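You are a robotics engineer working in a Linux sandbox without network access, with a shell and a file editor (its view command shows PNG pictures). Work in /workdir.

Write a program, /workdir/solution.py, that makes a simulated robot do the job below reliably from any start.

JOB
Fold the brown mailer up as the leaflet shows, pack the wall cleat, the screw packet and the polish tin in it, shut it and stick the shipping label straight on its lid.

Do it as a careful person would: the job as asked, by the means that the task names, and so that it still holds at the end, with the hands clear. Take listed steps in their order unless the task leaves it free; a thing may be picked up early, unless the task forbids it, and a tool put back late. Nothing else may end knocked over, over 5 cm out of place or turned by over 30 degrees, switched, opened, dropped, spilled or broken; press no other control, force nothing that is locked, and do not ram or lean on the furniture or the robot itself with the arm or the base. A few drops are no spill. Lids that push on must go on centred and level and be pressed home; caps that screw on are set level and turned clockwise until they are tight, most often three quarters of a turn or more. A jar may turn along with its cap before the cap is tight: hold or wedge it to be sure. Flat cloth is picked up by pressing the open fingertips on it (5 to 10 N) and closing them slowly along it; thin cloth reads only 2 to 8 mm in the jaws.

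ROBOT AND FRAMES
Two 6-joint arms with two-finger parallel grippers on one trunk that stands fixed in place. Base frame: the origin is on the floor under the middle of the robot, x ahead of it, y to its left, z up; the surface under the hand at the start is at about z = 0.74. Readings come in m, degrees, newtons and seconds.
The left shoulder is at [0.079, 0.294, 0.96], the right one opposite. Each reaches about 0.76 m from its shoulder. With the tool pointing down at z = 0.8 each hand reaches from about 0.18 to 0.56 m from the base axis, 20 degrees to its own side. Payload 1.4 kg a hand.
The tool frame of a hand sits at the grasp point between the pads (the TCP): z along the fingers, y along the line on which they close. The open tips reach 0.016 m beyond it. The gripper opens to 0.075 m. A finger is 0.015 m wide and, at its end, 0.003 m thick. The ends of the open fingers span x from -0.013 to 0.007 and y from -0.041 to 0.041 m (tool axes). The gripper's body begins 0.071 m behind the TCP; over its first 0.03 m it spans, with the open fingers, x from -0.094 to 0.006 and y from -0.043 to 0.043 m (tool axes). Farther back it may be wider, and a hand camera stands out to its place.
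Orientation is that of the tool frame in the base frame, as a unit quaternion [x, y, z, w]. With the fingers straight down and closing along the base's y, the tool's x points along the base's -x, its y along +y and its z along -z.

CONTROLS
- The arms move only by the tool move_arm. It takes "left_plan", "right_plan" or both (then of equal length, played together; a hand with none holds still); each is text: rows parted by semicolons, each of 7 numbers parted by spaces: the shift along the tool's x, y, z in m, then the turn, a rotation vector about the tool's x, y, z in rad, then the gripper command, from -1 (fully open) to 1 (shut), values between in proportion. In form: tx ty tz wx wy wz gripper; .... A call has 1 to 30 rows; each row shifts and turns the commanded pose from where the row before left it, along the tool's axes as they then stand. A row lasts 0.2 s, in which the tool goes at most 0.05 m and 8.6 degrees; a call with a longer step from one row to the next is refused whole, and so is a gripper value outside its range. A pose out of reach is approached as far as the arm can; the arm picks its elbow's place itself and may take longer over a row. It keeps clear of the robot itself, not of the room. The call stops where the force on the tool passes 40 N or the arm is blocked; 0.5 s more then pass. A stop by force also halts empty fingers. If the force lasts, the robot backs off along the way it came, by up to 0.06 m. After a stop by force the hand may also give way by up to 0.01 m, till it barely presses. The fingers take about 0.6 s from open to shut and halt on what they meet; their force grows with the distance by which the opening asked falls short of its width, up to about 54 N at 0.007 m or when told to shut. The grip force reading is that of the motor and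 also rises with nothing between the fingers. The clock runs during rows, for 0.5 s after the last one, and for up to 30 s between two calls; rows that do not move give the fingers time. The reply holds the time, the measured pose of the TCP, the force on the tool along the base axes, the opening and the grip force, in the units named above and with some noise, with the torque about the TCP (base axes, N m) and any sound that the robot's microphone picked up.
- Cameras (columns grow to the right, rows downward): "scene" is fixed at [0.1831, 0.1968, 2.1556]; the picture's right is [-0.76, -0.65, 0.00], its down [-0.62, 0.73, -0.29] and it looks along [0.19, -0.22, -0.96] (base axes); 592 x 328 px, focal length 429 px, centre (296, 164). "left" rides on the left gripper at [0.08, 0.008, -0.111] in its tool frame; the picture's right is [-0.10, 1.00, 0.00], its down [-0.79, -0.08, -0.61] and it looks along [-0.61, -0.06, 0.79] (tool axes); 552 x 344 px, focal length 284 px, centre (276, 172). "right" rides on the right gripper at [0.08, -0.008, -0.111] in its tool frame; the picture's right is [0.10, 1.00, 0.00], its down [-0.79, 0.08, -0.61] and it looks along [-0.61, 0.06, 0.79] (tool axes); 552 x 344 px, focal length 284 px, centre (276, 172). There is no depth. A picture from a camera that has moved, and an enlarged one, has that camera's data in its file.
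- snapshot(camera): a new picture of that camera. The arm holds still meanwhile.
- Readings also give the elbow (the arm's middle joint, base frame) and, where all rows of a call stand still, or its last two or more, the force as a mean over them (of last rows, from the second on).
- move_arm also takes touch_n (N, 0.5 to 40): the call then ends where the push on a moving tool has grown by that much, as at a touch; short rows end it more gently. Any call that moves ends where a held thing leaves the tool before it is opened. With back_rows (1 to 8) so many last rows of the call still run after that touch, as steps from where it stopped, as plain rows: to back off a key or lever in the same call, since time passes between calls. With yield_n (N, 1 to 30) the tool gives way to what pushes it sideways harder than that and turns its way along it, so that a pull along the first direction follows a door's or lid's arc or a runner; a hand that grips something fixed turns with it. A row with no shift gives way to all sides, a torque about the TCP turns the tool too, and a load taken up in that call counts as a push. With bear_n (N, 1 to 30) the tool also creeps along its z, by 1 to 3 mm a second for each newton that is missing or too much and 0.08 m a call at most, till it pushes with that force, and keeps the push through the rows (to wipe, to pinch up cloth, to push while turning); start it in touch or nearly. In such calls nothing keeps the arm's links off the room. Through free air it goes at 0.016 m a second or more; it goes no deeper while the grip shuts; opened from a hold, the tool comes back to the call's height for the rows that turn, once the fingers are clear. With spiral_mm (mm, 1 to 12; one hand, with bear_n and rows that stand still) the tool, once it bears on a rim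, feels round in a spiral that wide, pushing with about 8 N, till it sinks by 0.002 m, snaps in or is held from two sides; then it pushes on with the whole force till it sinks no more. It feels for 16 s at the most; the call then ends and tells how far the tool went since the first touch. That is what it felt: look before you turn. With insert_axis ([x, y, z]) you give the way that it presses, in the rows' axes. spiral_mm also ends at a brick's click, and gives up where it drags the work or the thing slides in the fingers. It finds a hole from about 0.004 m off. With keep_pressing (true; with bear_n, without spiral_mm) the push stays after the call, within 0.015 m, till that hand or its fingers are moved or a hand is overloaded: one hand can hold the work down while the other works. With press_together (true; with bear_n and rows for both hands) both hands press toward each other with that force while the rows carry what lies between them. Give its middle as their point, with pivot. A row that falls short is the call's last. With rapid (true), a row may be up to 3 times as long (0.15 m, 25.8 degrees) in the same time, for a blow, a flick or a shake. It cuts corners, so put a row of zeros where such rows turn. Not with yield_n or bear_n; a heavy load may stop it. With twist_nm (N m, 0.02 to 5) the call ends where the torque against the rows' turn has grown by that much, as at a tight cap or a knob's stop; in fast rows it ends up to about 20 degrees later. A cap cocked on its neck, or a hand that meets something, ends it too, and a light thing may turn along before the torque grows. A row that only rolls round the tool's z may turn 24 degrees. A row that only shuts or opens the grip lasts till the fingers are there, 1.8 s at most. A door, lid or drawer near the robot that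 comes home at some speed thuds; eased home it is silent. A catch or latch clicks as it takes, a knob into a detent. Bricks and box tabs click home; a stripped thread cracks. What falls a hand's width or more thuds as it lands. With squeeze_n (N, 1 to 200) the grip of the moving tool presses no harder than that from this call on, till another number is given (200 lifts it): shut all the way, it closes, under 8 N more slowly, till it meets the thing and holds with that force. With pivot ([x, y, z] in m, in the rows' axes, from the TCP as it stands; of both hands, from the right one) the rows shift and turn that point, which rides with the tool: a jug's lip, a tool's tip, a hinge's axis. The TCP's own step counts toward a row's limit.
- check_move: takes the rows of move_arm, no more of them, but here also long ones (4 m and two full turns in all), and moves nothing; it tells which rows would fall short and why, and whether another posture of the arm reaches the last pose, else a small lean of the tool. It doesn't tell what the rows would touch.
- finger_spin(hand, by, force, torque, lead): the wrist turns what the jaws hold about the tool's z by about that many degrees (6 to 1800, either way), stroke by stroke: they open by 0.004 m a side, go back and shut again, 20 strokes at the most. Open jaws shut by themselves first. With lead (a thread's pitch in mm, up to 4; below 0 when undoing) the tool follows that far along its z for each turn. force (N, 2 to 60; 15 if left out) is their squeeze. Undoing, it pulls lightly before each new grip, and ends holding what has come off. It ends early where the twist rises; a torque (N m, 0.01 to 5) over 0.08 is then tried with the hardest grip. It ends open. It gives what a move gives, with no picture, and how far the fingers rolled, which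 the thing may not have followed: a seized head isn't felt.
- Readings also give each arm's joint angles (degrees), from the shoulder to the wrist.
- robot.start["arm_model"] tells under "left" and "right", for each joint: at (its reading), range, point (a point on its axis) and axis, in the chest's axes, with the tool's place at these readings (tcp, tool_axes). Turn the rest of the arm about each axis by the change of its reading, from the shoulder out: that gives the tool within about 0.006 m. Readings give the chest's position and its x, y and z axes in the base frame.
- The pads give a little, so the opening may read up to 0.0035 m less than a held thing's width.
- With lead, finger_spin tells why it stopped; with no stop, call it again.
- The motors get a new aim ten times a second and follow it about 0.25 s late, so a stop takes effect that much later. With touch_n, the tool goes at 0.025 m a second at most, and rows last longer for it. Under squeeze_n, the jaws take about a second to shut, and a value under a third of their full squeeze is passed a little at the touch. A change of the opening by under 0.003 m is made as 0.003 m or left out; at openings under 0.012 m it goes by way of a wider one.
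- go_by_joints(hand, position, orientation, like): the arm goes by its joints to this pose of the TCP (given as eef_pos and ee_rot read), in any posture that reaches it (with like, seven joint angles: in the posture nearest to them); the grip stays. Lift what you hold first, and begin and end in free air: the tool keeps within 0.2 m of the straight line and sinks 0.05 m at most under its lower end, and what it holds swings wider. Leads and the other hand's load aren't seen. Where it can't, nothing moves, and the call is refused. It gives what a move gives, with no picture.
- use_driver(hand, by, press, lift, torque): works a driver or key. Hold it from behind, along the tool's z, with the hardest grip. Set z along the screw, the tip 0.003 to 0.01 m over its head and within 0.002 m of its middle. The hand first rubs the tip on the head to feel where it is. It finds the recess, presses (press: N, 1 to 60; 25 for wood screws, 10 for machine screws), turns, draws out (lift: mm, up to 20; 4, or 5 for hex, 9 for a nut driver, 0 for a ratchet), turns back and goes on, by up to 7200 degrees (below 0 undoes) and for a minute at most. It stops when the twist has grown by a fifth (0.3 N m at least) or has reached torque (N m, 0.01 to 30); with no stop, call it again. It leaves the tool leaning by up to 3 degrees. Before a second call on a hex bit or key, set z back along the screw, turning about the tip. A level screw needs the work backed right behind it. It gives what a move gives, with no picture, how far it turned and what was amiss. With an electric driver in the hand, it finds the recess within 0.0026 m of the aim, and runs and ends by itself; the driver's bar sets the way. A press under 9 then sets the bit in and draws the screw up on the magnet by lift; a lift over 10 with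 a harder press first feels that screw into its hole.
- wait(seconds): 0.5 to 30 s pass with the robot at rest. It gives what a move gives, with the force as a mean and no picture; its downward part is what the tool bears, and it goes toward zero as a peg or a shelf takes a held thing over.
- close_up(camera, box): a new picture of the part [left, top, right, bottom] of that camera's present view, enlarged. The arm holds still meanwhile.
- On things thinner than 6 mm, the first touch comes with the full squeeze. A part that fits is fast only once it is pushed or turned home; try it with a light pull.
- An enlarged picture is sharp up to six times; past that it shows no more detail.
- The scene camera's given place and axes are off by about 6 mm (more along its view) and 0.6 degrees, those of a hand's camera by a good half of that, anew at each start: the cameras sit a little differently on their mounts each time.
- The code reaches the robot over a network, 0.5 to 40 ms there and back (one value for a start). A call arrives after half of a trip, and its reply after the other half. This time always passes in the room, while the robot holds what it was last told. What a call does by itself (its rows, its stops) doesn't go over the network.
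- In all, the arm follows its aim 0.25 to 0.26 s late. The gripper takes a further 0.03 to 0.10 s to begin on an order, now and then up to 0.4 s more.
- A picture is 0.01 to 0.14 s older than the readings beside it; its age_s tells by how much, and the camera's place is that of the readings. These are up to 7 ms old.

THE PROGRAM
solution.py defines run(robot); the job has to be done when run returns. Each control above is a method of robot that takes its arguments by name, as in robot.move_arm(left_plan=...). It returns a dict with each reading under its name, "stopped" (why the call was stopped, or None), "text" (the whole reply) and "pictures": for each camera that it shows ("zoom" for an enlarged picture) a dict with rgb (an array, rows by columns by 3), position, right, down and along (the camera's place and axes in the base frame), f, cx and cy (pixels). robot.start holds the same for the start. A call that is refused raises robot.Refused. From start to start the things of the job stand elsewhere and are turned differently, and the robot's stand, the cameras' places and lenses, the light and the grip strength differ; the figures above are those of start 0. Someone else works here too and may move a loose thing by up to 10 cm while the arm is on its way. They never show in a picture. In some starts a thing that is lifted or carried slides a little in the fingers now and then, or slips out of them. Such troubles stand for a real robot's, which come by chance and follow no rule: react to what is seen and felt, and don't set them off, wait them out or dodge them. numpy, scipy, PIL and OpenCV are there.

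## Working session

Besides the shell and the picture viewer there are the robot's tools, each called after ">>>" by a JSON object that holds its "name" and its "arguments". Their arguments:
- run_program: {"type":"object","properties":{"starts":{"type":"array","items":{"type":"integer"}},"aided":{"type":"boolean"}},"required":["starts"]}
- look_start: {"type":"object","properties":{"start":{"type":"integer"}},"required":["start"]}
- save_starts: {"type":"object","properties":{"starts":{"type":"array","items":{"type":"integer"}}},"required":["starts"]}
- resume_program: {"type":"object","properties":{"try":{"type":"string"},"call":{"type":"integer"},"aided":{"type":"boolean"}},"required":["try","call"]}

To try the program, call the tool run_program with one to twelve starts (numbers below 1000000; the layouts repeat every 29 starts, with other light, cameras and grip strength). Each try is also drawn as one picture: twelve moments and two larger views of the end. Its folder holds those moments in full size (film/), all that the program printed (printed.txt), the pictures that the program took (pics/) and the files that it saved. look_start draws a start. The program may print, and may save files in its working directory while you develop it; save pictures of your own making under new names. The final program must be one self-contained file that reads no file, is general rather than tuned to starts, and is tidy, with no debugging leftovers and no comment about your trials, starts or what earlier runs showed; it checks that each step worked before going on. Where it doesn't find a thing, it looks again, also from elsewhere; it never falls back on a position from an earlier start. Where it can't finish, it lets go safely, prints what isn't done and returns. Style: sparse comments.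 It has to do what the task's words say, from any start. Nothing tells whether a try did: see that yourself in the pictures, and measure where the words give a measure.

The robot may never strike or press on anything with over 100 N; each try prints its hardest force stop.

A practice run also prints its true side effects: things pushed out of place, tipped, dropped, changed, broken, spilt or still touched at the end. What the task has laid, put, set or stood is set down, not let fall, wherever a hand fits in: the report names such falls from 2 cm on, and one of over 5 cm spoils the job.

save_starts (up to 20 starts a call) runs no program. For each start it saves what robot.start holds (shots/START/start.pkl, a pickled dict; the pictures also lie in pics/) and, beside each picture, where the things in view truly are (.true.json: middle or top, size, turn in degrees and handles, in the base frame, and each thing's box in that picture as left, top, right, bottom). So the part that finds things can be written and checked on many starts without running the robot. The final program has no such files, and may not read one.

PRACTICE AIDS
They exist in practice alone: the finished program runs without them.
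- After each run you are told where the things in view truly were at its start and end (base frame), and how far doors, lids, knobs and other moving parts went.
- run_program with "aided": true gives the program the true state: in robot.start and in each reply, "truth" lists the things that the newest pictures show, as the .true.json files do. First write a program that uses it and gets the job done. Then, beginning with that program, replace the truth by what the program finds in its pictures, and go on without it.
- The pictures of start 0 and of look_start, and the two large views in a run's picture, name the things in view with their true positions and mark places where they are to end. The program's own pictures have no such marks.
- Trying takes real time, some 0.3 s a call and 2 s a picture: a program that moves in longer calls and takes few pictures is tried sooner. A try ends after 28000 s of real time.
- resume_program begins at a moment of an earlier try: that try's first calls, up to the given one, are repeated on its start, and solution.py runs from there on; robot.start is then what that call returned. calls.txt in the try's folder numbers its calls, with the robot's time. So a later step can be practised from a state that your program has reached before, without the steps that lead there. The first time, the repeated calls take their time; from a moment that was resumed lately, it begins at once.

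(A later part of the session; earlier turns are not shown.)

>>> {"name": "run_program", "arguments": {"starts": [2001,2002,2003,2004,2005,2006,2007,2008,2009,2010,2011,2012], "aided": false}}

```text
start 2001: the program ran to its end; ended at 924 s after 524 calls; force stops 0; side effects: none; picture: runs/100_start2001/film.png
truly, at the start (base frame, m): brown mailer middle [0.421, -0.071, 0.741], turned -73.0 degrees; wall cleat middle [0.398, 0.234, 0.748], turned -96.0 degrees; brown mailer inside top [0.425, -0.07, 0.743], turned -73.0 degrees; screw packet middle [0.592, 0.203, 0.748], turned -143.0 degrees; polish tin middle [0.391, 0.313, 0.748], turned -163.0 degrees; shipping label middle [0.534, -0.397, 0.815], turned -81.0 degrees; brown mailer front wall middle [0.325, -0.099, 0.741], turned to 0.0 degrees (shut 90.0, open 0.0); brown mailer left front ear middle [0.289, 0.025, 0.741], turned to -0.0 degrees (shut 90.0, open 0.0); brown mailer right front ear middle [0.364, -0.223, 0.741], turned to -0.0 degrees (shut 90.0, open 0.0); brown mailer left outer wall middle [0.381, 0.061, 0.741], turned to 0.0 degrees (shut 90.0, open 0.0); brown mailer right outer wall middle [0.461, -0.203, 0.741], turned to 0.0 degrees (shut 90.0, open 0.0); brown mailer left wall top middle [0.371, 0.098, 0.741], turned to 0.0 degrees (shut 90.0, open 0.0); brown mailer back wall middle [0.517, -0.042, 0.741], turned to -0.0 degrees (shut 90.0, open 0.0); brown mailer right wall top middle [0.471, -0.239, 0.741], turned to 0.0 degrees (shut 90.0, open 0.0); brown mailer left inner wall middle [0.36, 0.133, 0.741], turned to 0.0 degrees (shut 90.0, open 0.0); brown mailer right inner wall middle [0.482, -0.275, 0.741], turned to 0.0 degrees (shut 90.0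, open 0.0)
truly, at the end (base frame, m): shipping label middle [0.382, -0.021, 0.81], turned -87.0 degrees; brown mailer left wall top middle [0.377, 0.102, 0.811], turned to 79.6 degrees (shut 90.0, open 0.0); brown mailer right wall top middle [0.385, -0.098, 0.811], turned to 81.2 degrees (shut 90.0, open 0.0); brown mailer right front ear middle [0.349, -0.1, 0.775], turned to 89.6 degrees (shut 90.0, open 0.0); brown mailer left outer wall middle [0.377, 0.105, 0.776], turned to 89.7 degrees (shut 90.0, open 0.0); brown mailer left inner wall middle [0.377, 0.098, 0.778], turned to 99.7 degrees (shut 90.0, open 0.0); brown mailer left lid wing middle [0.378, 0.092, 0.782], turned to 92.7 degrees (shut 90.0, open 0.0); brown mailer right outer wall middle [0.385, -0.102, 0.776], turned to 89.7 degrees (shut 90.0, open 0.0); brown mailer right inner wall middle [0.385, -0.095, 0.778], turned to 98.1 degrees (shut 90.0, open 0.0); brown mailer right lid wing middle [0.385, -0.089, 0.782], turned to 92.8 degrees (shut 90.0, open 0.0); label feeder middle [0.566, -0.392, 0.777], turned -81.0 degrees; brown mailer lid middle [0.382, 0.002, 0.808], turned to 91.0 degrees (shut 90.0, open 0.0); brown mailer front wall middle [0.315, -0.001, 0.776], turned to 89.4 degrees (shut 90.0, open 0.0); brown mailer tuck flap middle [0.318, -0.001, 0.775], turned to 88.7 degrees (shut 90.0, open 0.0); brown mailer back wall middle [0.446, 0.004, 0.776], turned to 91.0 degrees (shut 90.0, open 0.0)
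truly, parts that move: brown mailer front wall turns from 90 (shut) to 0 (open) degrees: 0 at the start, 0 to 147.6 on the way, 89.4 at the end; brown mailer left front ear turns from 90 (shut) to 0 (open) degrees: -0 at the start, -29.9 to 172 on the way, 89.6 at the end; brown mailer right front ear turns from 90 (shut) to 0 (open) degrees: -0 at the start, -29.9 to 172 on the way, 89.6 at the end; brown mailer left outer wall turns from 90 (shut) to 0 (open) degrees: 0 at the start, 0 to 90.4 on the way, 89.7 at the end; brown mailer right outer wall turns from 90 (shut) to 0 (open) degrees: 0 at the start, 0 to 90.4 on the way, 89.7 at the end; brown mailer left wall top turns from 90 (shut) to 0 (open) degrees: 0 at the start, -0.3 to 97.9 on the way, 79.6 at the end; brown mailer back wall turns from 90 (shut) to 0 (open) degrees: -0 at the start, -0 to 92 on the way, 91 at the end; brown mailer right wall top turns from 90 (shut) to 0 (open) degrees: 0 at the start, -0.3 to 93.5 on the way, 81.2 at the end
The mailer is folded, packed, shut and labelled.

start 2002: the program ran to its end; ended at 896 s after 488 calls; force stops 0; side effects: none; picture: runs/100_start2002/film.png
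truly, at the start (base frame, m): brown mailer middle [0.401, 0.041, 0.741], turned -125.0 degrees; wall cleat middle [0.414, 0.364, 0.748], turned 1.0 degrees; brown mailer inside top [0.405, 0.038, 0.743], turned -125.0 degrees; screw packet middle [0.501, 0.396, 0.748], turned -149.0 degrees; polish tin middle [0.586, 0.309, 0.748], turned 84.0 degrees; shipping label middle [0.479, -0.401, 0.815], turned -53.0 degrees; brown mailer right outer wall middle [0.322, -0.072, 0.741], turned to 0.0 degrees (shut 90.0, open 0.0); brown mailer right wall top middle [0.301, -0.103, 0.741], turned to 0.0 degrees (shut 90.0, open 0.0); brown mailer right front ear middle [0.246, -0.009, 0.741], turned to -0.0 degrees (shut 90.0, open 0.0); brown mailer right inner wall middle [0.279, -0.134, 0.741], turned to 0.0 degrees (shut 90.0, open 0.0); brown mailer left front ear middle [0.395, 0.203, 0.741], turned to -0.0 degrees (shut 90.0, open 0.0); brown mailer right back ear middle [0.408, -0.122, 0.741], turned to 0.0 degrees (shut 90.0, open 0.0); brown mailer front wall middle [0.32, 0.098, 0.741], turned to 0.0 degrees (shut 90.0, open 0.0); brown mailer left inner wall middle [0.524, 0.215, 0.741], turned to 0.0 degrees (shut 90.0, open 0.0); brown mailer left wall top middle [0.502, 0.185, 0.741], turned to 0.0 degrees (shut 90.0, open 0.0); brown mailer left outer wall middle [0.481, 0.154, 0.741], turned to 0.0 degrees (shut 90.0, open 0.0)
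truly, at the end (base frame, m): brown mailer middle [0.434, 0.001, 0.741], turned -50.0 degrees; shipping label middle [0.45, -0.017, 0.81], turned -51.0 degrees; brown mailer left wall top middle [0.37, 0.078, 0.811], turned to 80.8 degrees (shut 90.0, open 0.0); label feeder middle [0.506, -0.381, 0.777], turned -53.0 degrees; brown mailer left outer wall middle [0.368, 0.081, 0.776], turned to 89.7 degrees (shut 90.0, open 0.0); brown mailer left inner wall middle [0.372, 0.076, 0.778], turned to 98.6 degrees (shut 90.0, open 0.0); brown mailer left lid wing middle [0.376, 0.071, 0.782], turned to 93.4 degrees (shut 90.0, open 0.0); brown mailer front wall middle [0.383, -0.041, 0.776], turned to 89.3 degrees (shut 90.0, open 0.0); brown mailer tuck flap middle [0.385, -0.039, 0.775], turned to 88.6 degrees (shut 90.0, open 0.0); brown mailer right wall top middle [0.498, -0.076, 0.811], turned to 79.8 degrees (shut 90.0, open 0.0); brown mailer right lid wing middle [0.492, -0.069, 0.782], turned to 92.3 degrees (shut 90.0, open 0.0); brown mailer right inner wall middle [0.495, -0.073, 0.778], turned to 99.5 degrees (shut 90.0, open 0.0); brown mailer right outer wall middle [0.5, -0.078, 0.776], turned to 89.7 degrees (shut 90.0, open 0.0); brown mailer lid middle [0.434, 0.002, 0.808], turned to 91.0 degrees (shut 90.0, open 0.0); brown mailer back wall middle [0.484, 0.043, 0.776], turned to 91.0 degrees (shut 90.0, open 0.0); fence lock lever middle [0.64, 0.56, 0.935], turned to -0.0 degrees (shut 0.0, open 75.0)
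truly, parts that move: brown mailer right outer wall turns from 90 (shut) to 0 (open) degrees: 0 at the start, 0 to 90.4 on the way, 89.7 at the end; brown mailer right wall top turns from 90 (shut) to 0 (open) degrees: 0 at the start, 0 to 98.2 on the way, 79.8 at the end; brown mailer right front ear turns from 90 (shut) to 0 (open) degrees: -0 at the start, -28.6 to 172 on the way, 89.6 at the end; brown mailer right inner wall turns from 90 (shut) to 0 (open) degrees: 0 at the start, 0 to 111.9 on the way, 99.5 at the end; brown mailer left front ear turns from 90 (shut) to 0 (open) degrees: -0 at the start, -28.6 to 172 on the way, 89.6 at the end; brown mailer right back ear turns from 90 (shut) to 0 (open) degrees: 0 at the start, 0 to 172 on the way, 89.6 at the end; brown mailer front wall turns from 90 (shut) to 0 (open) degrees: 0 at the start, 0 to 147.3 on the way, 89.3 at the end; brown mailer left inner wall turns from 90 (shut) to 0 (open) degrees: 0 at the start, 0 to 108.1 on the way, 98.6 at the end
The mailer is folded, packed, shut and labelled.

start 2003: the program ran to its end; ended at 971 s after 554 calls; force stops 1, the hardest at 40 N; side effects: none; picture: runs/100_start2003/film.png
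truly, at the start (base frame, m): brown mailer middle [0.412, -0.055, 0.741], turned -107.0 degrees; wall cleat middle [0.42, 0.284, 0.748], turned 93.0 degrees; brown mailer inside top [0.416, -0.056, 0.743], turned -107.0 degrees; screw packet middle [0.62, 0.156, 0.748], turned -73.0 degrees; polish tin middle [0.552, 0.317, 0.748], turned -98.0 degrees; shipping label middle [0.49, -0.423, 0.815], turned -54.0 degrees; brown mailer left front ear middle [0.355, 0.097, 0.741], turned to -0.0 degrees (shut 90.0, open 0.0); brown mailer left outer wall middle [0.452, 0.077, 0.741], turned to 0.0 degrees (shut 90.0, open 0.0); brown mailer front wall middle [0.317, -0.026, 0.741], turned to 0.0 degrees (shut 90.0, open 0.0); brown mailer left wall top middle [0.463, 0.113, 0.741], turned to 0.0 degrees (shut 90.0, open 0.0); brown mailer left inner wall middle [0.474, 0.149, 0.741], turned to 0.0 degrees (shut 90.0, open 0.0); brown mailer left back ear middle [0.544, 0.04, 0.741], turned to 0.0 degrees (shut 90.0, open 0.0); brown mailer right inner wall middle [0.35, -0.259, 0.741], turned to 0.0 degrees (shut 90.0, open 0.0); label feeder middle [0.517, -0.404, 0.777], turned -54.0 degrees; brown mailer right front ear middle [0.28, -0.15, 0.741], turned to -0.0 degrees (shut 90.0, open 0.0); brown mailer right wall top middle [0.361, -0.223, 0.741], turned to 0.0 degrees (shut 90.0, open 0.0)
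truly, at the end (base frame, m): brown mailer middle [0.431, -0.005, 0.741], turned -50.0 degrees; shipping label middle [0.44, -0.028, 0.81], turned -52.0 degrees; brown mailer left wall top middle [0.367, 0.073, 0.811], turned to 80.3 degrees (shut 90.0, open 0.0); label feeder middle [0.517, -0.404, 0.777], turned -54.0 degrees; brown mailer left outer wall middle [0.365, 0.075, 0.776], turned to 89.7 degrees (shut 90.0, open 0.0); brown mailer left inner wall middle [0.37, 0.07, 0.778], turned to 99.0 degrees (shut 90.0, open 0.0); brown mailer left lid wing middle [0.374, 0.066, 0.782], turned to 92.5 degrees (shut 90.0, open 0.0); brown mailer left front ear middle [0.339, 0.049, 0.775], turned to 89.6 degrees (shut 90.0, open 0.0); brown mailer front wall middle [0.38, -0.047, 0.776], turned to 89.3 degrees (shut 90.0, open 0.0); brown mailer tuck flap middle [0.383, -0.045, 0.775], turned to 88.6 degrees (shut 90.0, open 0.0); brown mailer right wall top middle [0.495, -0.082, 0.811], turned to 81.0 degrees (shut 90.0, open 0.0); brown mailer right lid wing middle [0.489, -0.074, 0.782], turned to 92.7 degrees (shut 90.0, open 0.0); brown mailer right outer wall middle [0.497, -0.084, 0.776], turned to 89.7 degrees (shut 90.0, open 0.0); brown mailer right inner wall middle [0.493, -0.079, 0.778], turned to 98.3 degrees (shut 90.0, open 0.0); brown mailer lid middle [0.431, -0.004, 0.808], turned to 91.0 degrees (shut 90.0, open 0.0); brown mailer back wall middle [0.481, 0.037, 0.776], turned to 91.0 degrees (shut 90.0, open 0.0)
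truly, parts that move: brown mailer left front ear turns from 90 (shut) to 0 (open) degrees: -0 at the start, -31.2 to 172 on the way, 89.6 at the end; brown mailer left outer wall turns from 90 (shut) to 0 (open) degrees: 0 at the start, 0 to 90.4 on the way, 89.7 at the end; brown mailer front wall turns from 90 (shut) to 0 (open) degrees: 0 at the start, 0 to 147.9 on the way, 89.3 at the end; brown mailer left wall top turns from 90 (shut) to 0 (open) degrees: 0 at the start, -0.2 to 99 on the way, 80.3 at the end; brown mailer left inner wall turns from 90 (shut) to 0 (open) degrees: 0 at the start, 0 to 108.6 on the way, 99 at the end; brown mailer left back ear turns from 90 (shut) to 0 (open) degrees: 0 at the start, 0 to 172 on the way, 89.6 at the end; brown mailer right inner wall turns from 90 (shut) to 0 (open) degrees: 0 at the start, 0 to 106.2 on the way, 98.3 at the end; brown mailer right front ear turns from 90 (shut) to 0 (open) degrees: -0 at the start, -31.2 to 172 on the way, 89.6 at the end
Looking again, as stopped in row 7 (left hand): the force on the tool passed its limit at 40 N (the readings are from after the stop); the commanded pose is now the measured one
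The mailer is folded, packed, shut and labelled.

start 2004: the program ran to its end; ended at 919 s after 526 calls; force stops 0; side effects: none; picture: runs/100_start2004/film.png
truly, at the start (base frame, m): brown mailer middle [0.435, -0.114, 0.741], turned -63.0 degrees; wall cleat middle [0.419, 0.179, 0.748], turned -112.0 degrees; brown mailer inside top [0.438, -0.112, 0.743], turned -63.0 degrees; screw packet middle [0.418, 0.289, 0.748], turned 111.0 degrees; polish tin middle [0.552, 0.193, 0.748], turned 167.0 degrees; shipping label middle [0.434, -0.47, 0.815], turned -103.0 degrees; brown mailer front wall middle [0.346, -0.159, 0.741], turned to 0.0 degrees (shut 90.0, open 0.0); brown mailer left front ear middle [0.288, -0.044, 0.741], turned to -0.0 degrees (shut 90.0, open 0.0); brown mailer left outer wall middle [0.372, 0.009, 0.741], turned to 0.0 degrees (shut 90.0, open 0.0); brown mailer right front ear middle [0.406, -0.274, 0.741], turned to -0.0 degrees (shut 90.0, open 0.0); brown mailer left wall top middle [0.354, 0.043, 0.741], turned to 0.0 degrees (shut 90.0, open 0.0); brown mailer left inner wall middle [0.337, 0.076, 0.741], turned to 0.0 degrees (shut 90.0, open 0.0); brown mailer right outer wall middle [0.498, -0.236, 0.741], turned to 0.0 degrees (shut 90.0, open 0.0); brown mailer back wall middle [0.524, -0.068, 0.741], turned to -0.0 degrees (shut 90.0, open 0.0); brown mailer left back ear middle [0.463, 0.047, 0.741], turned to 0.0 degrees (shut 90.0, open 0.0); brown mailer right wall top middle [0.515, -0.27, 0.741], turned to 0.0 degrees (shut 90.0, open 0.0)
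truly, at the end (base frame, m): shipping label middle [0.367, -0.024, 0.81], turned -85.0 degrees; brown mailer left wall top middle [0.36, 0.1, 0.811], turned to 80.8 degrees (shut 90.0, open 0.0); brown mailer right wall top middle [0.374, -0.1, 0.811], turned to 80.3 degrees (shut 90.0, open 0.0); brown mailer right front ear middle [0.337, -0.103, 0.775], turned to 89.6 degrees (shut 90.0, open 0.0); brown mailer left outer wall middle [0.359, 0.103, 0.776], turned to 89.7 degrees (shut 90.0, open 0.0); brown mailer right outer wall middle [0.374, -0.104, 0.776], turned to 89.7 degrees (shut 90.0, open 0.0); brown mailer left inner wall middle [0.36, 0.096, 0.778], turned to 98.5 degrees (shut 90.0, open 0.0); brown mailer left lid wing middle [0.36, 0.09, 0.783], turned to 92.8 degrees (shut 90.0, open 0.0); brown mailer right inner wall middle [0.373, -0.096, 0.778], turned to 99.0 degrees (shut 90.0, open 0.0); brown mailer right lid wing middle [0.373, -0.091, 0.783], turned to 92.7 degrees (shut 90.0, open 0.0); label feeder middle [0.466, -0.477, 0.777], turned -103.0 degrees; brown mailer lid middle [0.367, 0.0, 0.809], turned to 90.7 degrees (shut 90.0, open 0.0); brown mailer front wall middle [0.301, -0.005, 0.776], turned to 89.3 degrees (shut 90.0, open 0.0); brown mailer tuck flap middle [0.304, -0.005, 0.776], turned to 89.0 degrees (shut 90.0, open 0.0); brown mailer back wall middle [0.431, 0.004, 0.776], turned to 91.0 degrees (shut 90.0, open 0.0); fence lock lever middle [0.69, 0.46, 0.935], turned to -0.0 degrees (shut 0.0, open 75.0)
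truly, parts that move: brown mailer front wall turns from 90 (shut) to 0 (open) degrees: 0 at the start, -0.1 to 147.3 on the way, 89.3 at the end; brown mailer left front ear turns from 90 (shut) to 0 (open) degrees: -0 at the start, -28.6 to 172 on the way, 89.6 at the end; brown mailer left outer wall turns from 90 (shut) to 0 (open) degrees: 0 at the start, -0.4 to 90.4 on the way, 89.7 at the end; brown mailer right front ear turns from 90 (shut) to 0 (open) degrees: -0 at the start, -28.6 to 172 on the way, 89.6 at the end; brown mailer left wall top turns from 90 (shut) to 0 (open) degrees: 0 at the start, -0.3 to 98.4 on the way, 80.8 at the end; brown mailer left inner wall turns from 90 (shut) to 0 (open) degrees: 0 at the start, 0 to 108.7 on the way, 98.5 at the end; brown mailer right outer wall turns from 90 (shut) to 0 (open) degrees: 0 at the start, 0 to 90.4 on the way, 89.7 at the end; brown mailer back wall turns from 90 (shut) to 0 (open) degrees: -0 at the start, -0.1 to 92 on the way, 91 at the end
The mailer is folded, packed, shut and labelled.

start 2005: the program ran to its end; ended at 995 s after 571 calls; force stops 0; side effects: none; picture: runs/100_start2005/film.png
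truly, at the start (base frame, m): brown mailer middle [0.292, -0.035, 0.741], turned -84.0 degrees; wall cleat middle [0.231, 0.339, 0.748], turned 93.0 degrees; brown mailer inside top [0.296, -0.034, 0.743], turned -84.0 degrees; screw packet middle [0.437, 0.225, 0.748], turned 112.0 degrees; polish tin middle [0.393, 0.343, 0.748], turned -48.0 degrees; shipping label middle [0.402, -0.331, 0.815], turned -116.0 degrees; brown mailer left inner wall middle [0.27, 0.177, 0.741], turned to 0.0 degrees (shut 90.0, open 0.0); brown mailer left wall top middle [0.274, 0.14, 0.741], turned to 0.0 degrees (shut 90.0, open 0.0); brown mailer left back ear middle [0.377, 0.104, 0.741], turned to 0.0 degrees (shut 90.0, open 0.0); brown mailer left outer wall middle [0.278, 0.102, 0.741], turned to 0.0 degrees (shut 90.0, open 0.0); brown mailer front wall middle [0.193, -0.045, 0.741], turned to 0.0 degrees (shut 90.0, open 0.0); brown mailer right outer wall middle [0.306, -0.172, 0.741], turned to 0.0 degrees (shut 90.0, open 0.0); brown mailer right front ear middle [0.207, -0.174, 0.741], turned to -0.0 degrees (shut 90.0, open 0.0); brown mailer back wall middle [0.392, -0.025, 0.741], turned to -0.0 degrees (shut 90.0, open 0.0); brown mailer left lid wing middle [0.479, 0.103, 0.741], turned to 0.0 degrees (shut 90.0, open 0.0); brown mailer right wall top middle [0.31, -0.21, 0.741], turned to 0.0 degrees (shut 90.0, open 0.0)
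truly, at the end (base frame, m): shipping label middle [0.379, -0.005, 0.81], turned -84.0 degrees; label feeder middle [0.432, -0.345, 0.777], turned -116.0 degrees; brown mailer left wall top middle [0.373, 0.115, 0.811], turned to 79.9 degrees (shut 90.0, open 0.0); brown mailer left front ear middle [0.336, 0.113, 0.775], turned to 89.6 degrees (shut 90.0, open 0.0); brown mailer left outer wall middle [0.372, 0.119, 0.776], turned to 89.7 degrees (shut 90.0, open 0.0); brown mailer left inner wall middle [0.373, 0.112, 0.778], turned to 99.4 degrees (shut 90.0, open 0.0); brown mailer left lid wing middle [0.374, 0.106, 0.782], turned to 92.3 degrees (shut 90.0, open 0.0); brown mailer right wall top middle [0.387, -0.084, 0.811], turned to 80.8 degrees (shut 90.0, open 0.0); brown mailer right front ear middle [0.351, -0.087, 0.775], turned to 89.6 degrees (shut 90.0, open 0.0); brown mailer right outer wall middle [0.387, -0.088, 0.776], turned to 89.7 degrees (shut 90.0, open 0.0); brown mailer right inner wall middle [0.387, -0.081, 0.778], turned to 98.5 degrees (shut 90.0, open 0.0); brown mailer right lid wing middle [0.387, -0.075, 0.782], turned to 92.4 degrees (shut 90.0, open 0.0); fence lock lever middle [0.54, 0.51, 0.935], turned to -0.0 degrees (shut 0.0, open 75.0); brown mailer lid middle [0.38, 0.016, 0.808], turned to 91.1 degrees (shut 90.0, open 0.0); brown mailer front wall middle [0.314, 0.011, 0.776], turned to 89.4 degrees (shut 90.0, open 0.0); brown mailer tuck flap middle [0.317, 0.011, 0.775], turned to 88.6 degrees (shut 90.0, open 0.0)
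truly, parts that move: brown mailer left inner wall turns from 90 (shut) to 0 (open) degrees: 0 at the start, -0.2 to 109.7 on the way, 99.4 at the end; brown mailer left wall top turns from 90 (shut) to 0 (open) degrees: 0 at the start, -0.2 to 97.9 on the way, 79.9 at the end; brown mailer left back ear turns from 90 (shut) to 0 (open) degrees: 0 at the start, 0 to 172 on the way, 89.6 at the end; brown mailer left outer wall turns from 90 (shut) to 0 (open) degrees: 0 at the start, -0.1 to 90.4 on the way, 89.7 at the end; brown mailer front wall turns from 90 (shut) to 0 (open) degrees: 0 at the start, 0 to 149.6 on the way, 89.4 at the end; brown mailer right outer wall turns from 90 (shut) to 0 (open) degrees: 0 at the start, 0 to 90.4 on the way, 89.7 at the end; brown mailer right front ear turns from 90 (shut) to 0 (open) degrees: -0 at the start, -38.9 to 172 on the way, 89.6 at the end; brown mailer back wall turns from 90 (shut) to 0 (open) degrees: -0 at the start, -0.1 to 92 on the way, 91 at the end
The mailer is folded, packed, shut and labelled.

start 2006: the program ran to its end; ended at 1005 s after 569 calls; force stops 0; side effects: none; picture: runs/100_start2006/film.png
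truly, at the start (base frame, m): brown mailer middle [0.538, -0.093, 0.741], turned 80.0 degrees; wall cleat middle [0.316, 0.247, 0.748], turned -172.0 degrees; brown mailer inside top [0.534, -0.092, 0.743], turned 80.0 degrees; screw packet middle [0.583, 0.277, 0.748], turned -8.0 degrees; polish tin middle [0.479, 0.386, 0.748], turned 123.0 degrees; shipping label middle [0.335, -0.348, 0.815], turned -122.0 degrees; brown mailer tuck flap middle [0.249, -0.041, 0.741], turned to -0.0 degrees (shut 90.0, open 0.0); brown mailer lid middle [0.343, -0.058, 0.741], turned to 0.0 degrees (shut 90.0, open 0.0); brown mailer left lid wing middle [0.321, -0.174, 0.741], turned to 0.0 degrees (shut 90.0, open 0.0); brown mailer right lid wing middle [0.363, 0.058, 0.741], turned to 0.0 degrees (shut 90.0, open 0.0); brown mailer back wall middle [0.439, -0.075, 0.741], turned to -0.0 degrees (shut 90.0, open 0.0); brown mailer left back ear middle [0.418, -0.203, 0.741], turned to 0.0 degrees (shut 90.0, open 0.0); brown mailer right back ear middle [0.464, 0.052, 0.741], turned to 0.0 degrees (shut 90.0, open 0.0); label feeder middle [0.363, -0.365, 0.777], turned -122.0 degrees; brown mailer left outer wall middle [0.513, -0.229, 0.741], turned to 0.0 degrees (shut 90.0, open 0.0); brown mailer left wall top middle [0.507, -0.266, 0.741], turned to 0.0 degrees (shut 90.0, open 0.0)
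truly, at the end (base frame, m): brown mailer middle [0.373, 0.004, 0.741], turned -87.0 degrees; shipping label middle [0.37, -0.012, 0.81], turned -86.0 degrees; label feeder middle [0.363, -0.365, 0.777], turned -122.0 degrees; brown mailer left wall top middle [0.368, 0.104, 0.811], turned to 80.0 degrees (shut 90.0, open 0.0); brown mailer right wall top middle [0.378, -0.096, 0.811], turned to 80.2 degrees (shut 90.0, open 0.0); brown mailer left front ear middle [0.332, 0.102, 0.775], turned to 89.6 degrees (shut 90.0, open 0.0); brown mailer left outer wall middle [0.368, 0.108, 0.776], turned to 89.7 degrees (shut 90.0, open 0.0); brown mailer left inner wall middle [0.368, 0.101, 0.778], turned to 99.4 degrees (shut 90.0, open 0.0); brown mailer left lid wing middle [0.369, 0.095, 0.782], turned to 92.7 degrees (shut 90.0, open 0.0); brown mailer right outer wall middle [0.378, -0.099, 0.776], turned to 89.7 degrees (shut 90.0, open 0.0); brown mailer right inner wall middle [0.378, -0.092, 0.778], turned to 99.1 degrees (shut 90.0, open 0.0); brown mailer right lid wing middle [0.378, -0.087, 0.782], turned to 92.3 degrees (shut 90.0, open 0.0); brown mailer lid middle [0.373, 0.004, 0.808], turned to 91.0 degrees (shut 90.0, open 0.0); brown mailer front wall middle [0.307, 0.001, 0.776], turned to 89.3 degrees (shut 90.0, open 0.0); brown mailer tuck flap middle [0.31, 0.001, 0.775], turned to 88.6 degrees (shut 90.0, open 0.0); brown mailer back wall middle [0.438, 0.008, 0.776], turned to 91.0 degrees (shut 90.0, open 0.0)
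truly, parts that move: brown mailer tuck flap turns from 90 (shut) to 0 (open) degrees: -0 at the start, -1.7 to 138.1 on the way, 88.6 at the end; brown mailer lid turns from 90 (shut) to 0 (open) degrees: 0 at the start, -51.9 to 91.1 on the way, 91 at the end; brown mailer left lid wing turns from 90 (shut) to 0 (open) degrees: 0 at the start, 0 to 172 on the way, 92.7 at the end; brown mailer right lid wing turns from 90 (shut) to 0 (open) degrees: 0 at the start, 0 to 172 on the way, 92.3 at the end; brown mailer back wall turns from 90 (shut) to 0 (open) degrees: -0 at the start, -0 to 92 on the way, 91 at the end; brown mailer left back ear turns from 90 (shut) to 0 (open) degrees: 0 at the start, 0 to 172 on the way, 89.6 at the end; brown mailer right back ear turns from 90 (shut) to 0 (open) degrees: 0 at the start, 0 to 172 on the way, 89.6 at the end; brown mailer left outer wall turns from 90 (shut) to 0 (open) degrees: 0 at the start, 0 to 90.4 on the way, 89.7 at the end
The mailer is folded, packed, shut and labelled.

start 2007: the program ran to its end; ended at 1002 s after 566 calls; force stops 0; side effects: none; picture: runs/100_start2007/film.png
truly, at the start (base frame, m): brown mailer middle [0.439, -0.043, 0.741], turned -123.0 degrees; wall cleat middle [0.388, 0.258, 0.748], turned 148.0 degrees; brown mailer inside top [0.442, -0.045, 0.743], turned -123.0 degrees; screw packet middle [0.686, 0.08, 0.748], turned -4.0 degrees; polish tin middle [0.572, 0.244, 0.748], turned -33.0 degrees; shipping label middle [0.56, -0.459, 0.815], turned -115.0 degrees; brown mailer right outer wall middle [0.364, -0.159, 0.741], turned to 0.0 degrees (shut 90.0, open 0.0); brown mailer right wall top middle [0.343, -0.191, 0.741], turned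 to 0.0 degrees (shut 90.0, open 0.0); brown mailer right inner wall middle [0.323, -0.222, 0.741], turned to 0.0 degrees (shut 90.0, open 0.0); brown mailer right front ear middle [0.286, -0.099, 0.741], turned to -0.0 degrees (shut 90.0, open 0.0); brown mailer right back ear middle [0.452, -0.205, 0.741], turned to 0.0 degrees (shut 90.0, open 0.0); brown mailer front wall middle [0.355, 0.011, 0.741], turned to 0.0 degrees (shut 90.0, open 0.0); brown mailer back wall middle [0.523, -0.097, 0.741], turned to -0.0 degrees (shut 90.0, open 0.0); brown mailer right lid wing middle [0.542, -0.25, 0.741], turned to 0.0 degrees (shut 90.0, open 0.0); brown mailer lid middle [0.606, -0.151, 0.741], turned to -0.0 degrees (shut 90.0, open 0.0); brown mailer left outer wall middle [0.514, 0.073, 0.741], turned to 0.0 degrees (shut 90.0, open 0.0)
truly, at the end (base frame, m): brown mailer middle [0.373, 0.001, 0.741], turned -87.0 degrees; shipping label middle [0.372, -0.02, 0.81], turned -86.0 degrees; brown mailer left wall top middle [0.368, 0.101, 0.811], turned to 81.1 degrees (shut 90.0, open 0.0); brown mailer right wall top middle [0.378, -0.1, 0.811], turned to 80.6 degrees (shut 90.0, open 0.0); brown mailer right front ear middle [0.342, -0.101, 0.775], turned to 89.6 degrees (shut 90.0, open 0.0); brown mailer left outer wall middle [0.368, 0.104, 0.776], turned to 89.7 degrees (shut 90.0, open 0.0); brown mailer left inner wall middle [0.368, 0.097, 0.778], turned to 98.3 degrees (shut 90.0, open 0.0); brown mailer right outer wall middle [0.379, -0.103, 0.776], turned to 89.7 degrees (shut 90.0, open 0.0); brown mailer left lid wing middle [0.369, 0.091, 0.782], turned to 92.0 degrees (shut 90.0, open 0.0); brown mailer right inner wall middle [0.378, -0.096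, 0.778], turned to 98.8 degrees (shut 90.0, open 0.0); brown mailer right lid wing middle [0.378, -0.09, 0.782], turned to 92.1 degrees (shut 90.0, open 0.0); brown mailer lid middle [0.374, 0.001, 0.808], turned to 91.1 degrees (shut 90.0, open 0.0); brown mailer front wall middle [0.307, -0.003, 0.776], turned to 89.4 degrees (shut 90.0, open 0.0); brown mailer tuck flap middle [0.31, -0.003, 0.775], turned to 88.6 degrees (shut 90.0, open 0.0); brown mailer back wall middle [0.438, 0.004, 0.776], turned to 91.0 degrees (shut 90.0, open 0.0); label feeder middle [0.59, -0.473, 0.777], turned -115.0 degrees
truly, parts that move: brown mailer right outer wall turns from 90 (shut) to 0 (open) degrees: 0 at the start, 0 to 90.4 on the way, 89.7 at the end; brown mailer right wall top turns from 90 (shut) to 0 (open) degrees: 0 at the start, 0 to 98.2 on the way, 80.6 at the end; brown mailer right inner wall turns from 90 (shut) to 0 (open) degrees: 0 at the start, 0 to 111.6 on the way, 98.8 at the end; brown mailer right front ear turns from 90 (shut) to 0 (open) degrees: -0 at the start, -34.2 to 172 on the way, 89.6 at the end; brown mailer right back ear turns from 90 (shut) to 0 (open) degrees: 0 at the start, 0 to 172 on the way, 89.6 at the end; brown mailer front wall turns from 90 (shut) to 0 (open) degrees: 0 at the start, 0 to 148.5 on the way, 89.4 at the end; brown mailer back wall turns from 90 (shut) to 0 (open) degrees: -0 at the start, -0 to 92 on the way, 91 at the end; brown mailer right lid wing turns from 90 (shut) to 0 (open) degrees: 0 at the start, 0 to 172 on the way, 92.1 at the end
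Looking again, as the screw packet is no longer where it was
Looking again, as the screw packet is no longer where it was
Looking again, as stopped in row 5 (left hand): the held thing left the tool; the commanded pose is now the measured one
Looking again, as the screw packet is no longer where it was
The mailer is folded, packed, shut and labelled.

start 2008: the program ran to its end; ended at 854 s after 487 calls; force stops 0; side effects: none; picture: runs/100_start2008/film.png
truly, at the start (base frame, m): brown mailer middle [0.376, -0.009, 0.741], turned -108.0 degrees; wall cleat middle [0.611, 0.212, 0.748], turned 127.0 degrees; brown mailer inside top [0.38, -0.01, 0.743], turned -108.0 degrees; screw packet middle [0.474, 0.35, 0.748], turned 19.0 degrees; polish tin middle [0.328, 0.372, 0.748], turned 16.0 degrees; shipping label middle [0.447, -0.383, 0.815], turned -107.0 degrees; brown mailer right outer wall middle [0.333, -0.14, 0.741], turned to 0.0 degrees (shut 90.0, open 0.0); brown mailer right front ear middle [0.242, -0.101, 0.741], turned to -0.0 degrees (shut 90.0, open 0.0); brown mailer right wall top middle [0.321, -0.176, 0.741], turned to 0.0 degrees (shut 90.0, open 0.0); brown mailer front wall middle [0.281, 0.022, 0.741], turned to 0.0 degrees (shut 90.0, open 0.0); brown mailer right inner wall middle [0.31, -0.212, 0.741], turned to 0.0 degrees (shut 90.0, open 0.0); brown mailer right back ear middle [0.43, -0.163, 0.741], turned to 0.0 degrees (shut 90.0, open 0.0); brown mailer back wall middle [0.471, -0.04, 0.741], turned to -0.0 degrees (shut 90.0, open 0.0); brown mailer left front ear middle [0.323, 0.145, 0.741], turned to -0.0 degrees (shut 90.0, open 0.0); brown mailer left outer wall middle [0.419, 0.122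, 0.741], turned to 0.0 degrees (shut 90.0, open 0.0); brown mailer right lid wing middle [0.529, -0.183, 0.741], turned to 0.0 degrees (shut 90.0, open 0.0)
truly, at the end (base frame, m): brown mailer middle [0.369, 0.0, 0.741], turned -86.0 degrees; shipping label middle [0.37, -0.022, 0.81], turned -86.0 degrees; brown mailer left wall top middle [0.363, 0.1, 0.811], turned to 80.9 degrees (shut 90.0, open 0.0); brown mailer right wall top middle [0.375, -0.1, 0.811], turned to 80.6 degrees (shut 90.0, open 0.0); label feeder middle [0.479, -0.392, 0.777], turned -107.0 degrees; brown mailer right front ear middle [0.339, -0.102, 0.775], turned to 89.6 degrees (shut 90.0, open 0.0); brown mailer left outer wall middle [0.363, 0.103, 0.776], turned to 89.7 degrees (shut 90.0, open 0.0); brown mailer left inner wall middle [0.363, 0.096, 0.778], turned to 98.4 degrees (shut 90.0, open 0.0); brown mailer right outer wall middle [0.375, -0.103, 0.776], turned to 89.7 degrees (shut 90.0, open 0.0); brown mailer left lid wing middle [0.364, 0.091, 0.782], turned to 92.0 degrees (shut 90.0, open 0.0); brown mailer right inner wall middle [0.375, -0.096, 0.778], turned to 98.8 degrees (shut 90.0, open 0.0); brown mailer right lid wing middle [0.375, -0.091, 0.782], turned to 92.8 degrees (shut 90.0, open 0.0); brown mailer lid middle [0.369, 0.0, 0.808], turned to 91.1 degrees (shut 90.0, open 0.0); brown mailer front wall middle [0.303, -0.004, 0.776], turned to 89.4 degrees (shut 90.0, open 0.0); brown mailer tuck flap middle [0.306, -0.004, 0.775], turned to 88.6 degrees (shut 90.0, open 0.0); brown mailer back wall middle [0.434, 0.004, 0.776], turned to 91.0 degrees (shut 90.0, open 0.0)
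truly, parts that move: brown mailer right outer wall turns from 90 (shut) to 0 (open) degrees: 0 at the start, 0 to 90.4 on the way, 89.7 at the end; brown mailer right front ear turns from 90 (shut) to 0 (open) degrees: -0 at the start, -31.2 to 172 on the way, 89.6 at the end; brown mailer right wall top turns from 90 (shut) to 0 (open) degrees: 0 at the start, 0 to 98 on the way, 80.6 at the end; brown mailer front wall turns from 90 (shut) to 0 (open) degrees: 0 at the start, 0 to 147.9 on the way, 89.4 at the end; brown mailer right inner wall turns from 90 (shut) to 0 (open) degrees: 0 at the start, 0 to 108.3 on the way, 98.8 at the end; brown mailer right back ear turns from 90 (shut) to 0 (open) degrees: 0 at the start, 0 to 172 on the way, 89.6 at the end; brown mailer back wall turns from 90 (shut) to 0 (open) degrees: -0 at the start, -0 to 92 on the way, 91 at the end; brown mailer left front ear turns from 90 (shut) to 0 (open) degrees: -0 at the start, -31.2 to 172 on the way, 89.6 at the end
The mailer is folded, packed, shut and labelled.

start 2009: the program ran to its end; ended at 1004 s after 579 calls; force stops 0; side effects: none; picture: runs/100_start2009/film.png
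truly, at the start (base frame, m): brown mailer middle [0.543, 0.027, 0.741], turned 131.0 degrees; wall cleat middle [0.387, 0.327, 0.748], turned 152.0 degrees; brown mailer inside top [0.54, 0.025, 0.743], turned 131.0 degrees; screw packet middle [0.661, 0.216, 0.748], turned -34.0 degrees; polish tin middle [0.506, 0.339, 0.748], turned 169.0 degrees; shipping label middle [0.537, -0.392, 0.815], turned -74.0 degrees; brown mailer tuck flap middle [0.32, -0.164, 0.741], turned to -0.0 degrees (shut 90.0, open 0.0); brown mailer lid middle [0.392, -0.102, 0.741], turned to 0.0 degrees (shut 90.0, open 0.0); brown mailer right lid wing middle [0.314, -0.014, 0.741], turned to 0.0 degrees (shut 90.0, open 0.0); brown mailer back wall middle [0.467, -0.038, 0.741], turned to -0.0 degrees (shut 90.0, open 0.0); brown mailer left lid wing middle [0.469, -0.192, 0.741], turned to 0.0 degrees (shut 90.0, open 0.0); brown mailer right back ear middle [0.383, 0.061, 0.741], turned to 0.0 degrees (shut 90.0, open 0.0); brown mailer left back ear middle [0.552, -0.135, 0.741], turned to 0.0 degrees (shut 90.0, open 0.0); brown mailer right outer wall middle [0.453, 0.132, 0.741], turned to 0.0 degrees (shut 90.0, open 0.0); brown mailer right wall top middle [0.428, 0.16, 0.741], turned to 0.0 degrees (shut 90.0, open 0.0); brown mailer right inner wall middle [0.403, 0.189, 0.741], turned to 0.0 degrees (shut 90.0, open 0.0)
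truly, at the end (base frame, m): shipping label middle [0.384, -0.022, 0.81], turned -87.0 degrees; brown mailer left wall top middle [0.378, 0.101, 0.811], turned to 81.2 degrees (shut 90.0, open 0.0); brown mailer right wall top middle [0.387, -0.099, 0.811], turned to 79.9 degrees (shut 90.0, open 0.0); brown mailer right front ear middle [0.351, -0.101, 0.775], turned to 89.6 degrees (shut 90.0, open 0.0); brown mailer left outer wall middle [0.378, 0.104, 0.776], turned to 89.7 degrees (shut 90.0, open 0.0); brown mailer right outer wall middle [0.387, -0.103, 0.776], turned to 89.7 degrees (shut 90.0, open 0.0); brown mailer left inner wall middle [0.378, 0.097, 0.778], turned to 98.1 degrees (shut 90.0, open 0.0); brown mailer left lid wing middle [0.379, 0.092, 0.782], turned to 92.4 degrees (shut 90.0, open 0.0); brown mailer right inner wall middle [0.387, -0.096, 0.778], turned to 99.4 degrees (shut 90.0, open 0.0); brown mailer right lid wing middle [0.387, -0.09, 0.782], turned to 91.7 degrees (shut 90.0, open 0.0); label feeder middle [0.569, -0.383, 0.777], turned -74.0 degrees; brown mailer front wall middle [0.317, -0.002, 0.776], turned to 89.3 degrees (shut 90.0, open 0.0); brown mailer lid middle [0.383, 0.001, 0.808], turned to 91.0 degrees (shut 90.0, open 0.0); brown mailer tuck flap middle [0.32, -0.002, 0.775], turned to 88.6 degrees (shut 90.0, open 0.0); brown mailer back wall middle [0.448, 0.004, 0.776], turned to 91.0 degrees (shut 90.0, open 0.0)
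truly, parts that move: brown mailer tuck flap turns from 90 (shut) to 0 (open) degrees: -0 at the start, -0.8 to 140.5 on the way, 88.6 at the end; brown mailer lid turns from 90 (shut) to 0 (open) degrees: 0 at the start, -53.8 to 91.1 on the way, 91 at the end; brown mailer right lid wing turns from 90 (shut) to 0 (open) degrees: 0 at the start, 0 to 172 on the way, 91.7 at the end; brown mailer back wall turns from 90 (shut) to 0 (open) degrees: -0 at the start, -0 to 92 on the way, 91 at the end; brown mailer left lid wing turns from 90 (shut) to 0 (open) degrees: 0 at the start, 0 to 172 on the way, 92.4 at the end; brown mailer right back ear turns from 90 (shut) to 0 (open) degrees: 0 at the start, 0 to 172 on the way, 89.6 at the end; brown mailer left back ear turns from 90 (shut) to 0 (open) degrees: 0 at the start, 0 to 172 on the way, 89.6 at the end; brown mailer right outer wall turns from 90 (shut) to 0 (open) degrees: 0 at the start, -0.2 to 90.4 on the way, 89.7 at the end
The mailer is folded, packed, shut and labelled.

start 2010: the program ran to its end; ended at 878 s after 495 calls; force stops 0; side effects: none; picture: runs/100_start2010/film.png
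truly, at the start (base frame, m): brown mailer middle [0.383, -0.011, 0.741], turned -97.0 degrees; wall cleat middle [0.359, 0.33, 0.748], turned -104.0 degrees; brown mailer inside top [0.387, -0.011, 0.743], turned -97.0 degrees; screw packet middle [0.615, 0.358, 0.748], turned 31.0 degrees; polish tin middle [0.493, 0.355, 0.748], turned -54.0 degrees; shipping label middle [0.331, -0.395, 0.815], turned -73.0 degrees; brown mailer right front ear middle [0.269, -0.127, 0.741], turned to -0.0 degrees (shut 90.0, open 0.0); brown mailer front wall middle [0.284, 0.001, 0.741], turned to 0.0 degrees (shut 90.0, open 0.0); brown mailer right outer wall middle [0.366, -0.148, 0.741], turned to 0.0 degrees (shut 90.0, open 0.0); brown mailer right wall top middle [0.361, -0.185, 0.741], turned to 0.0 degrees (shut 90.0, open 0.0); brown mailer right inner wall middle [0.357, -0.222, 0.741], turned to 0.0 degrees (shut 90.0, open 0.0); brown mailer left front ear middle [0.301, 0.13, 0.741], turned to -0.0 degrees (shut 90.0, open 0.0); brown mailer right back ear middle [0.465, -0.152, 0.741], turned to 0.0 degrees (shut 90.0, open 0.0); brown mailer back wall middle [0.482, -0.023, 0.741], turned to -0.0 degrees (shut 90.0, open 0.0); fence lock lever middle [0.64, 0.56, 0.935], turned to -0.0 degrees (shut 0.0, open 75.0); brown mailer left outer wall middle [0.4, 0.126, 0.741], turned to 0.0 degrees (shut 90.0, open 0.0)
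truly, at the end (base frame, m): shipping label middle [0.376, -0.03, 0.81], turned -84.0 degrees; label feeder middle [0.362, -0.385, 0.777], turned -73.0 degrees; brown mailer right wall top middle [0.382, -0.105, 0.811], turned to 81.0 degrees (shut 90.0, open 0.0); brown mailer left wall top middle [0.361, 0.094, 0.811], turned to 80.2 degrees (shut 90.0, open 0.0); brown mailer right front ear middle [0.346, -0.109, 0.775], turned to 89.6 degrees (shut 90.0, open 0.0); brown mailer right outer wall middle [0.382, -0.108, 0.776], turned to 89.7 degrees (shut 90.0, open 0.0); brown mailer left outer wall middle [0.361, 0.098, 0.776], turned to 89.7 degrees (shut 90.0, open 0.0); brown mailer right inner wall middle [0.382, -0.101, 0.778], turned to 98.3 degrees (shut 90.0, open 0.0); brown mailer right lid wing middle [0.381, -0.095, 0.782], turned to 94.2 degrees (shut 90.0, open 0.0); brown mailer left inner wall middle [0.362, 0.09, 0.778], turned to 99.1 degrees (shut 90.0, open 0.0); brown mailer left lid wing middle [0.363, 0.086, 0.782], turned to 91.2 degrees (shut 90.0, open 0.0); brown mailer front wall middle [0.306, -0.012, 0.776], turned to 89.3 degrees (shut 90.0, open 0.0); brown mailer tuck flap middle [0.309, -0.012, 0.775], turned to 88.6 degrees (shut 90.0, open 0.0); brown mailer lid middle [0.372, -0.005, 0.808], turned to 91.1 degrees (shut 90.0, open 0.0); brown mailer back wall middle [0.436, 0.001, 0.776], turned to 91.0 degrees (shut 90.0, open 0.0); fence lock lever middle [0.64, 0.56, 0.935], turned to -0.0 degrees (shut 0.0, open 75.0)
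truly, parts that move: brown mailer right front ear turns from 90 (shut) to 0 (open) degrees: -0 at the start, -52.4 to 172 on the way, 89.6 at the end; brown mailer front wall turns from 90 (shut) to 0 (open) degrees: 0 at the start, 0 to 153.2 on the way, 89.3 at the end; brown mailer right outer wall turns from 90 (shut) to 0 (open) degrees: 0 at the start, 0 to 90.4 on the way, 89.7 at the end; brown mailer right wall top turns from 90 (shut) to 0 (open) degrees: 0 at the start, 0 to 98 on the way, 81 at the end; brown mailer right inner wall turns from 90 (shut) to 0 (open) degrees: 0 at the start, 0 to 109.9 on the way, 98.3 at the end; brown mailer left front ear turns from 90 (shut) to 0 (open) degrees: -0 at the start, -52.4 to 172 on the way, 89.6 at the end; brown mailer right back ear turns from 90 (shut) to 0 (open) degrees: 0 at the start, 0 to 172 on the way, 89.6 at the end; brown mailer back wall turns from 90 (shut) to 0 (open) degrees: -0 at the start, -0 to 92 on the way, 91 at the end
The mailer is folded, packed, shut and labelled.

start 2011: the program ran to its end; ended at 990 s after 547 calls; force stops 0; side effects: none; picture: runs/100_start2011/film.png
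truly, at the start (base frame, m): brown mailer middle [0.388, 0.006, 0.741], turned -122.0 degrees; wall cleat middle [0.347, 0.298, 0.748], turned 88.0 degrees; brown mailer inside top [0.391, 0.004, 0.743], turned -122.0 degrees; screw packet middle [0.644, 0.171, 0.748], turned -167.0 degrees; polish tin middle [0.584, 0.317, 0.748], turned -95.0 degrees; shipping label middle [0.418, -0.39, 0.815], turned -94.0 degrees; brown mailer left front ear middle [0.372, 0.168, 0.741], turned to -0.0 degrees (shut 90.0, open 0.0); brown mailer right front ear middle [0.235, -0.052, 0.741], turned to -0.0 degrees (shut 90.0, open 0.0); brown mailer right outer wall middle [0.315, -0.111, 0.741], turned to 0.0 degrees (shut 90.0, open 0.0); brown mailer right wall top middle [0.295, -0.143, 0.741], turned to 0.0 degrees (shut 90.0, open 0.0); brown mailer front wall middle [0.303, 0.059, 0.741], turned to 0.0 degrees (shut 90.0, open 0.0); brown mailer left outer wall middle [0.46, 0.123, 0.741], turned to 0.0 degrees (shut 90.0, open 0.0); brown mailer left wall top middle [0.48, 0.155, 0.741], turned to 0.0 degrees (shut 90.0, open 0.0); brown mailer left inner wall middle [0.5, 0.187, 0.741], turned to 0.0 degrees (shut 90.0, open 0.0); brown mailer right inner wall middle [0.275, -0.175, 0.741], turned to 0.0 degrees (shut 90.0, open 0.0); brown mailer right back ear middle [0.403, -0.156, 0.741], turned to 0.0 degrees (shut 90.0, open 0.0)
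truly, at the end (base frame, m): brown mailer middle [0.373, 0.001, 0.741], turned -85.0 degrees; shipping label middle [0.377, -0.02, 0.81], turned -84.0 degrees; label feeder middle [0.451, -0.392, 0.777], turned -94.0 degrees; brown mailer left wall top middle [0.365, 0.101, 0.811], turned to 80.6 degrees (shut 90.0, open 0.0); brown mailer right wall top middle [0.381, -0.099, 0.811], turned to 79.2 degrees (shut 90.0, open 0.0); brown mailer left outer wall middle [0.365, 0.104, 0.776], turned to 89.7 degrees (shut 90.0, open 0.0); brown mailer right front ear middle [0.345, -0.101, 0.775], turned to 89.6 degrees (shut 90.0, open 0.0); brown mailer left inner wall middle [0.366, 0.097, 0.778], turned to 98.7 degrees (shut 90.0, open 0.0); brown mailer left lid wing middle [0.366, 0.092, 0.782], turned to 92.2 degrees (shut 90.0, open 0.0); brown mailer right outer wall middle [0.381, -0.102, 0.776], turned to 89.7 degrees (shut 90.0, open 0.0); brown mailer right inner wall middle [0.381, -0.095, 0.778], turned to 100.1 degrees (shut 90.0, open 0.0); brown mailer right lid wing middle [0.381, -0.089, 0.782], turned to 92.5 degrees (shut 90.0, open 0.0); brown mailer lid middle [0.374, 0.001, 0.808], turned to 90.9 degrees (shut 90.0, open 0.0); fence lock lever middle [0.59, 0.51, 0.935], turned to -0.0 degrees (shut 0.0, open 75.0); brown mailer front wall middle [0.308, -0.004, 0.776], turned to 89.4 degrees (shut 90.0, open 0.0); brown mailer tuck flap middle [0.311, -0.004, 0.775], turned to 88.8 degrees (shut 90.0, open 0.0)
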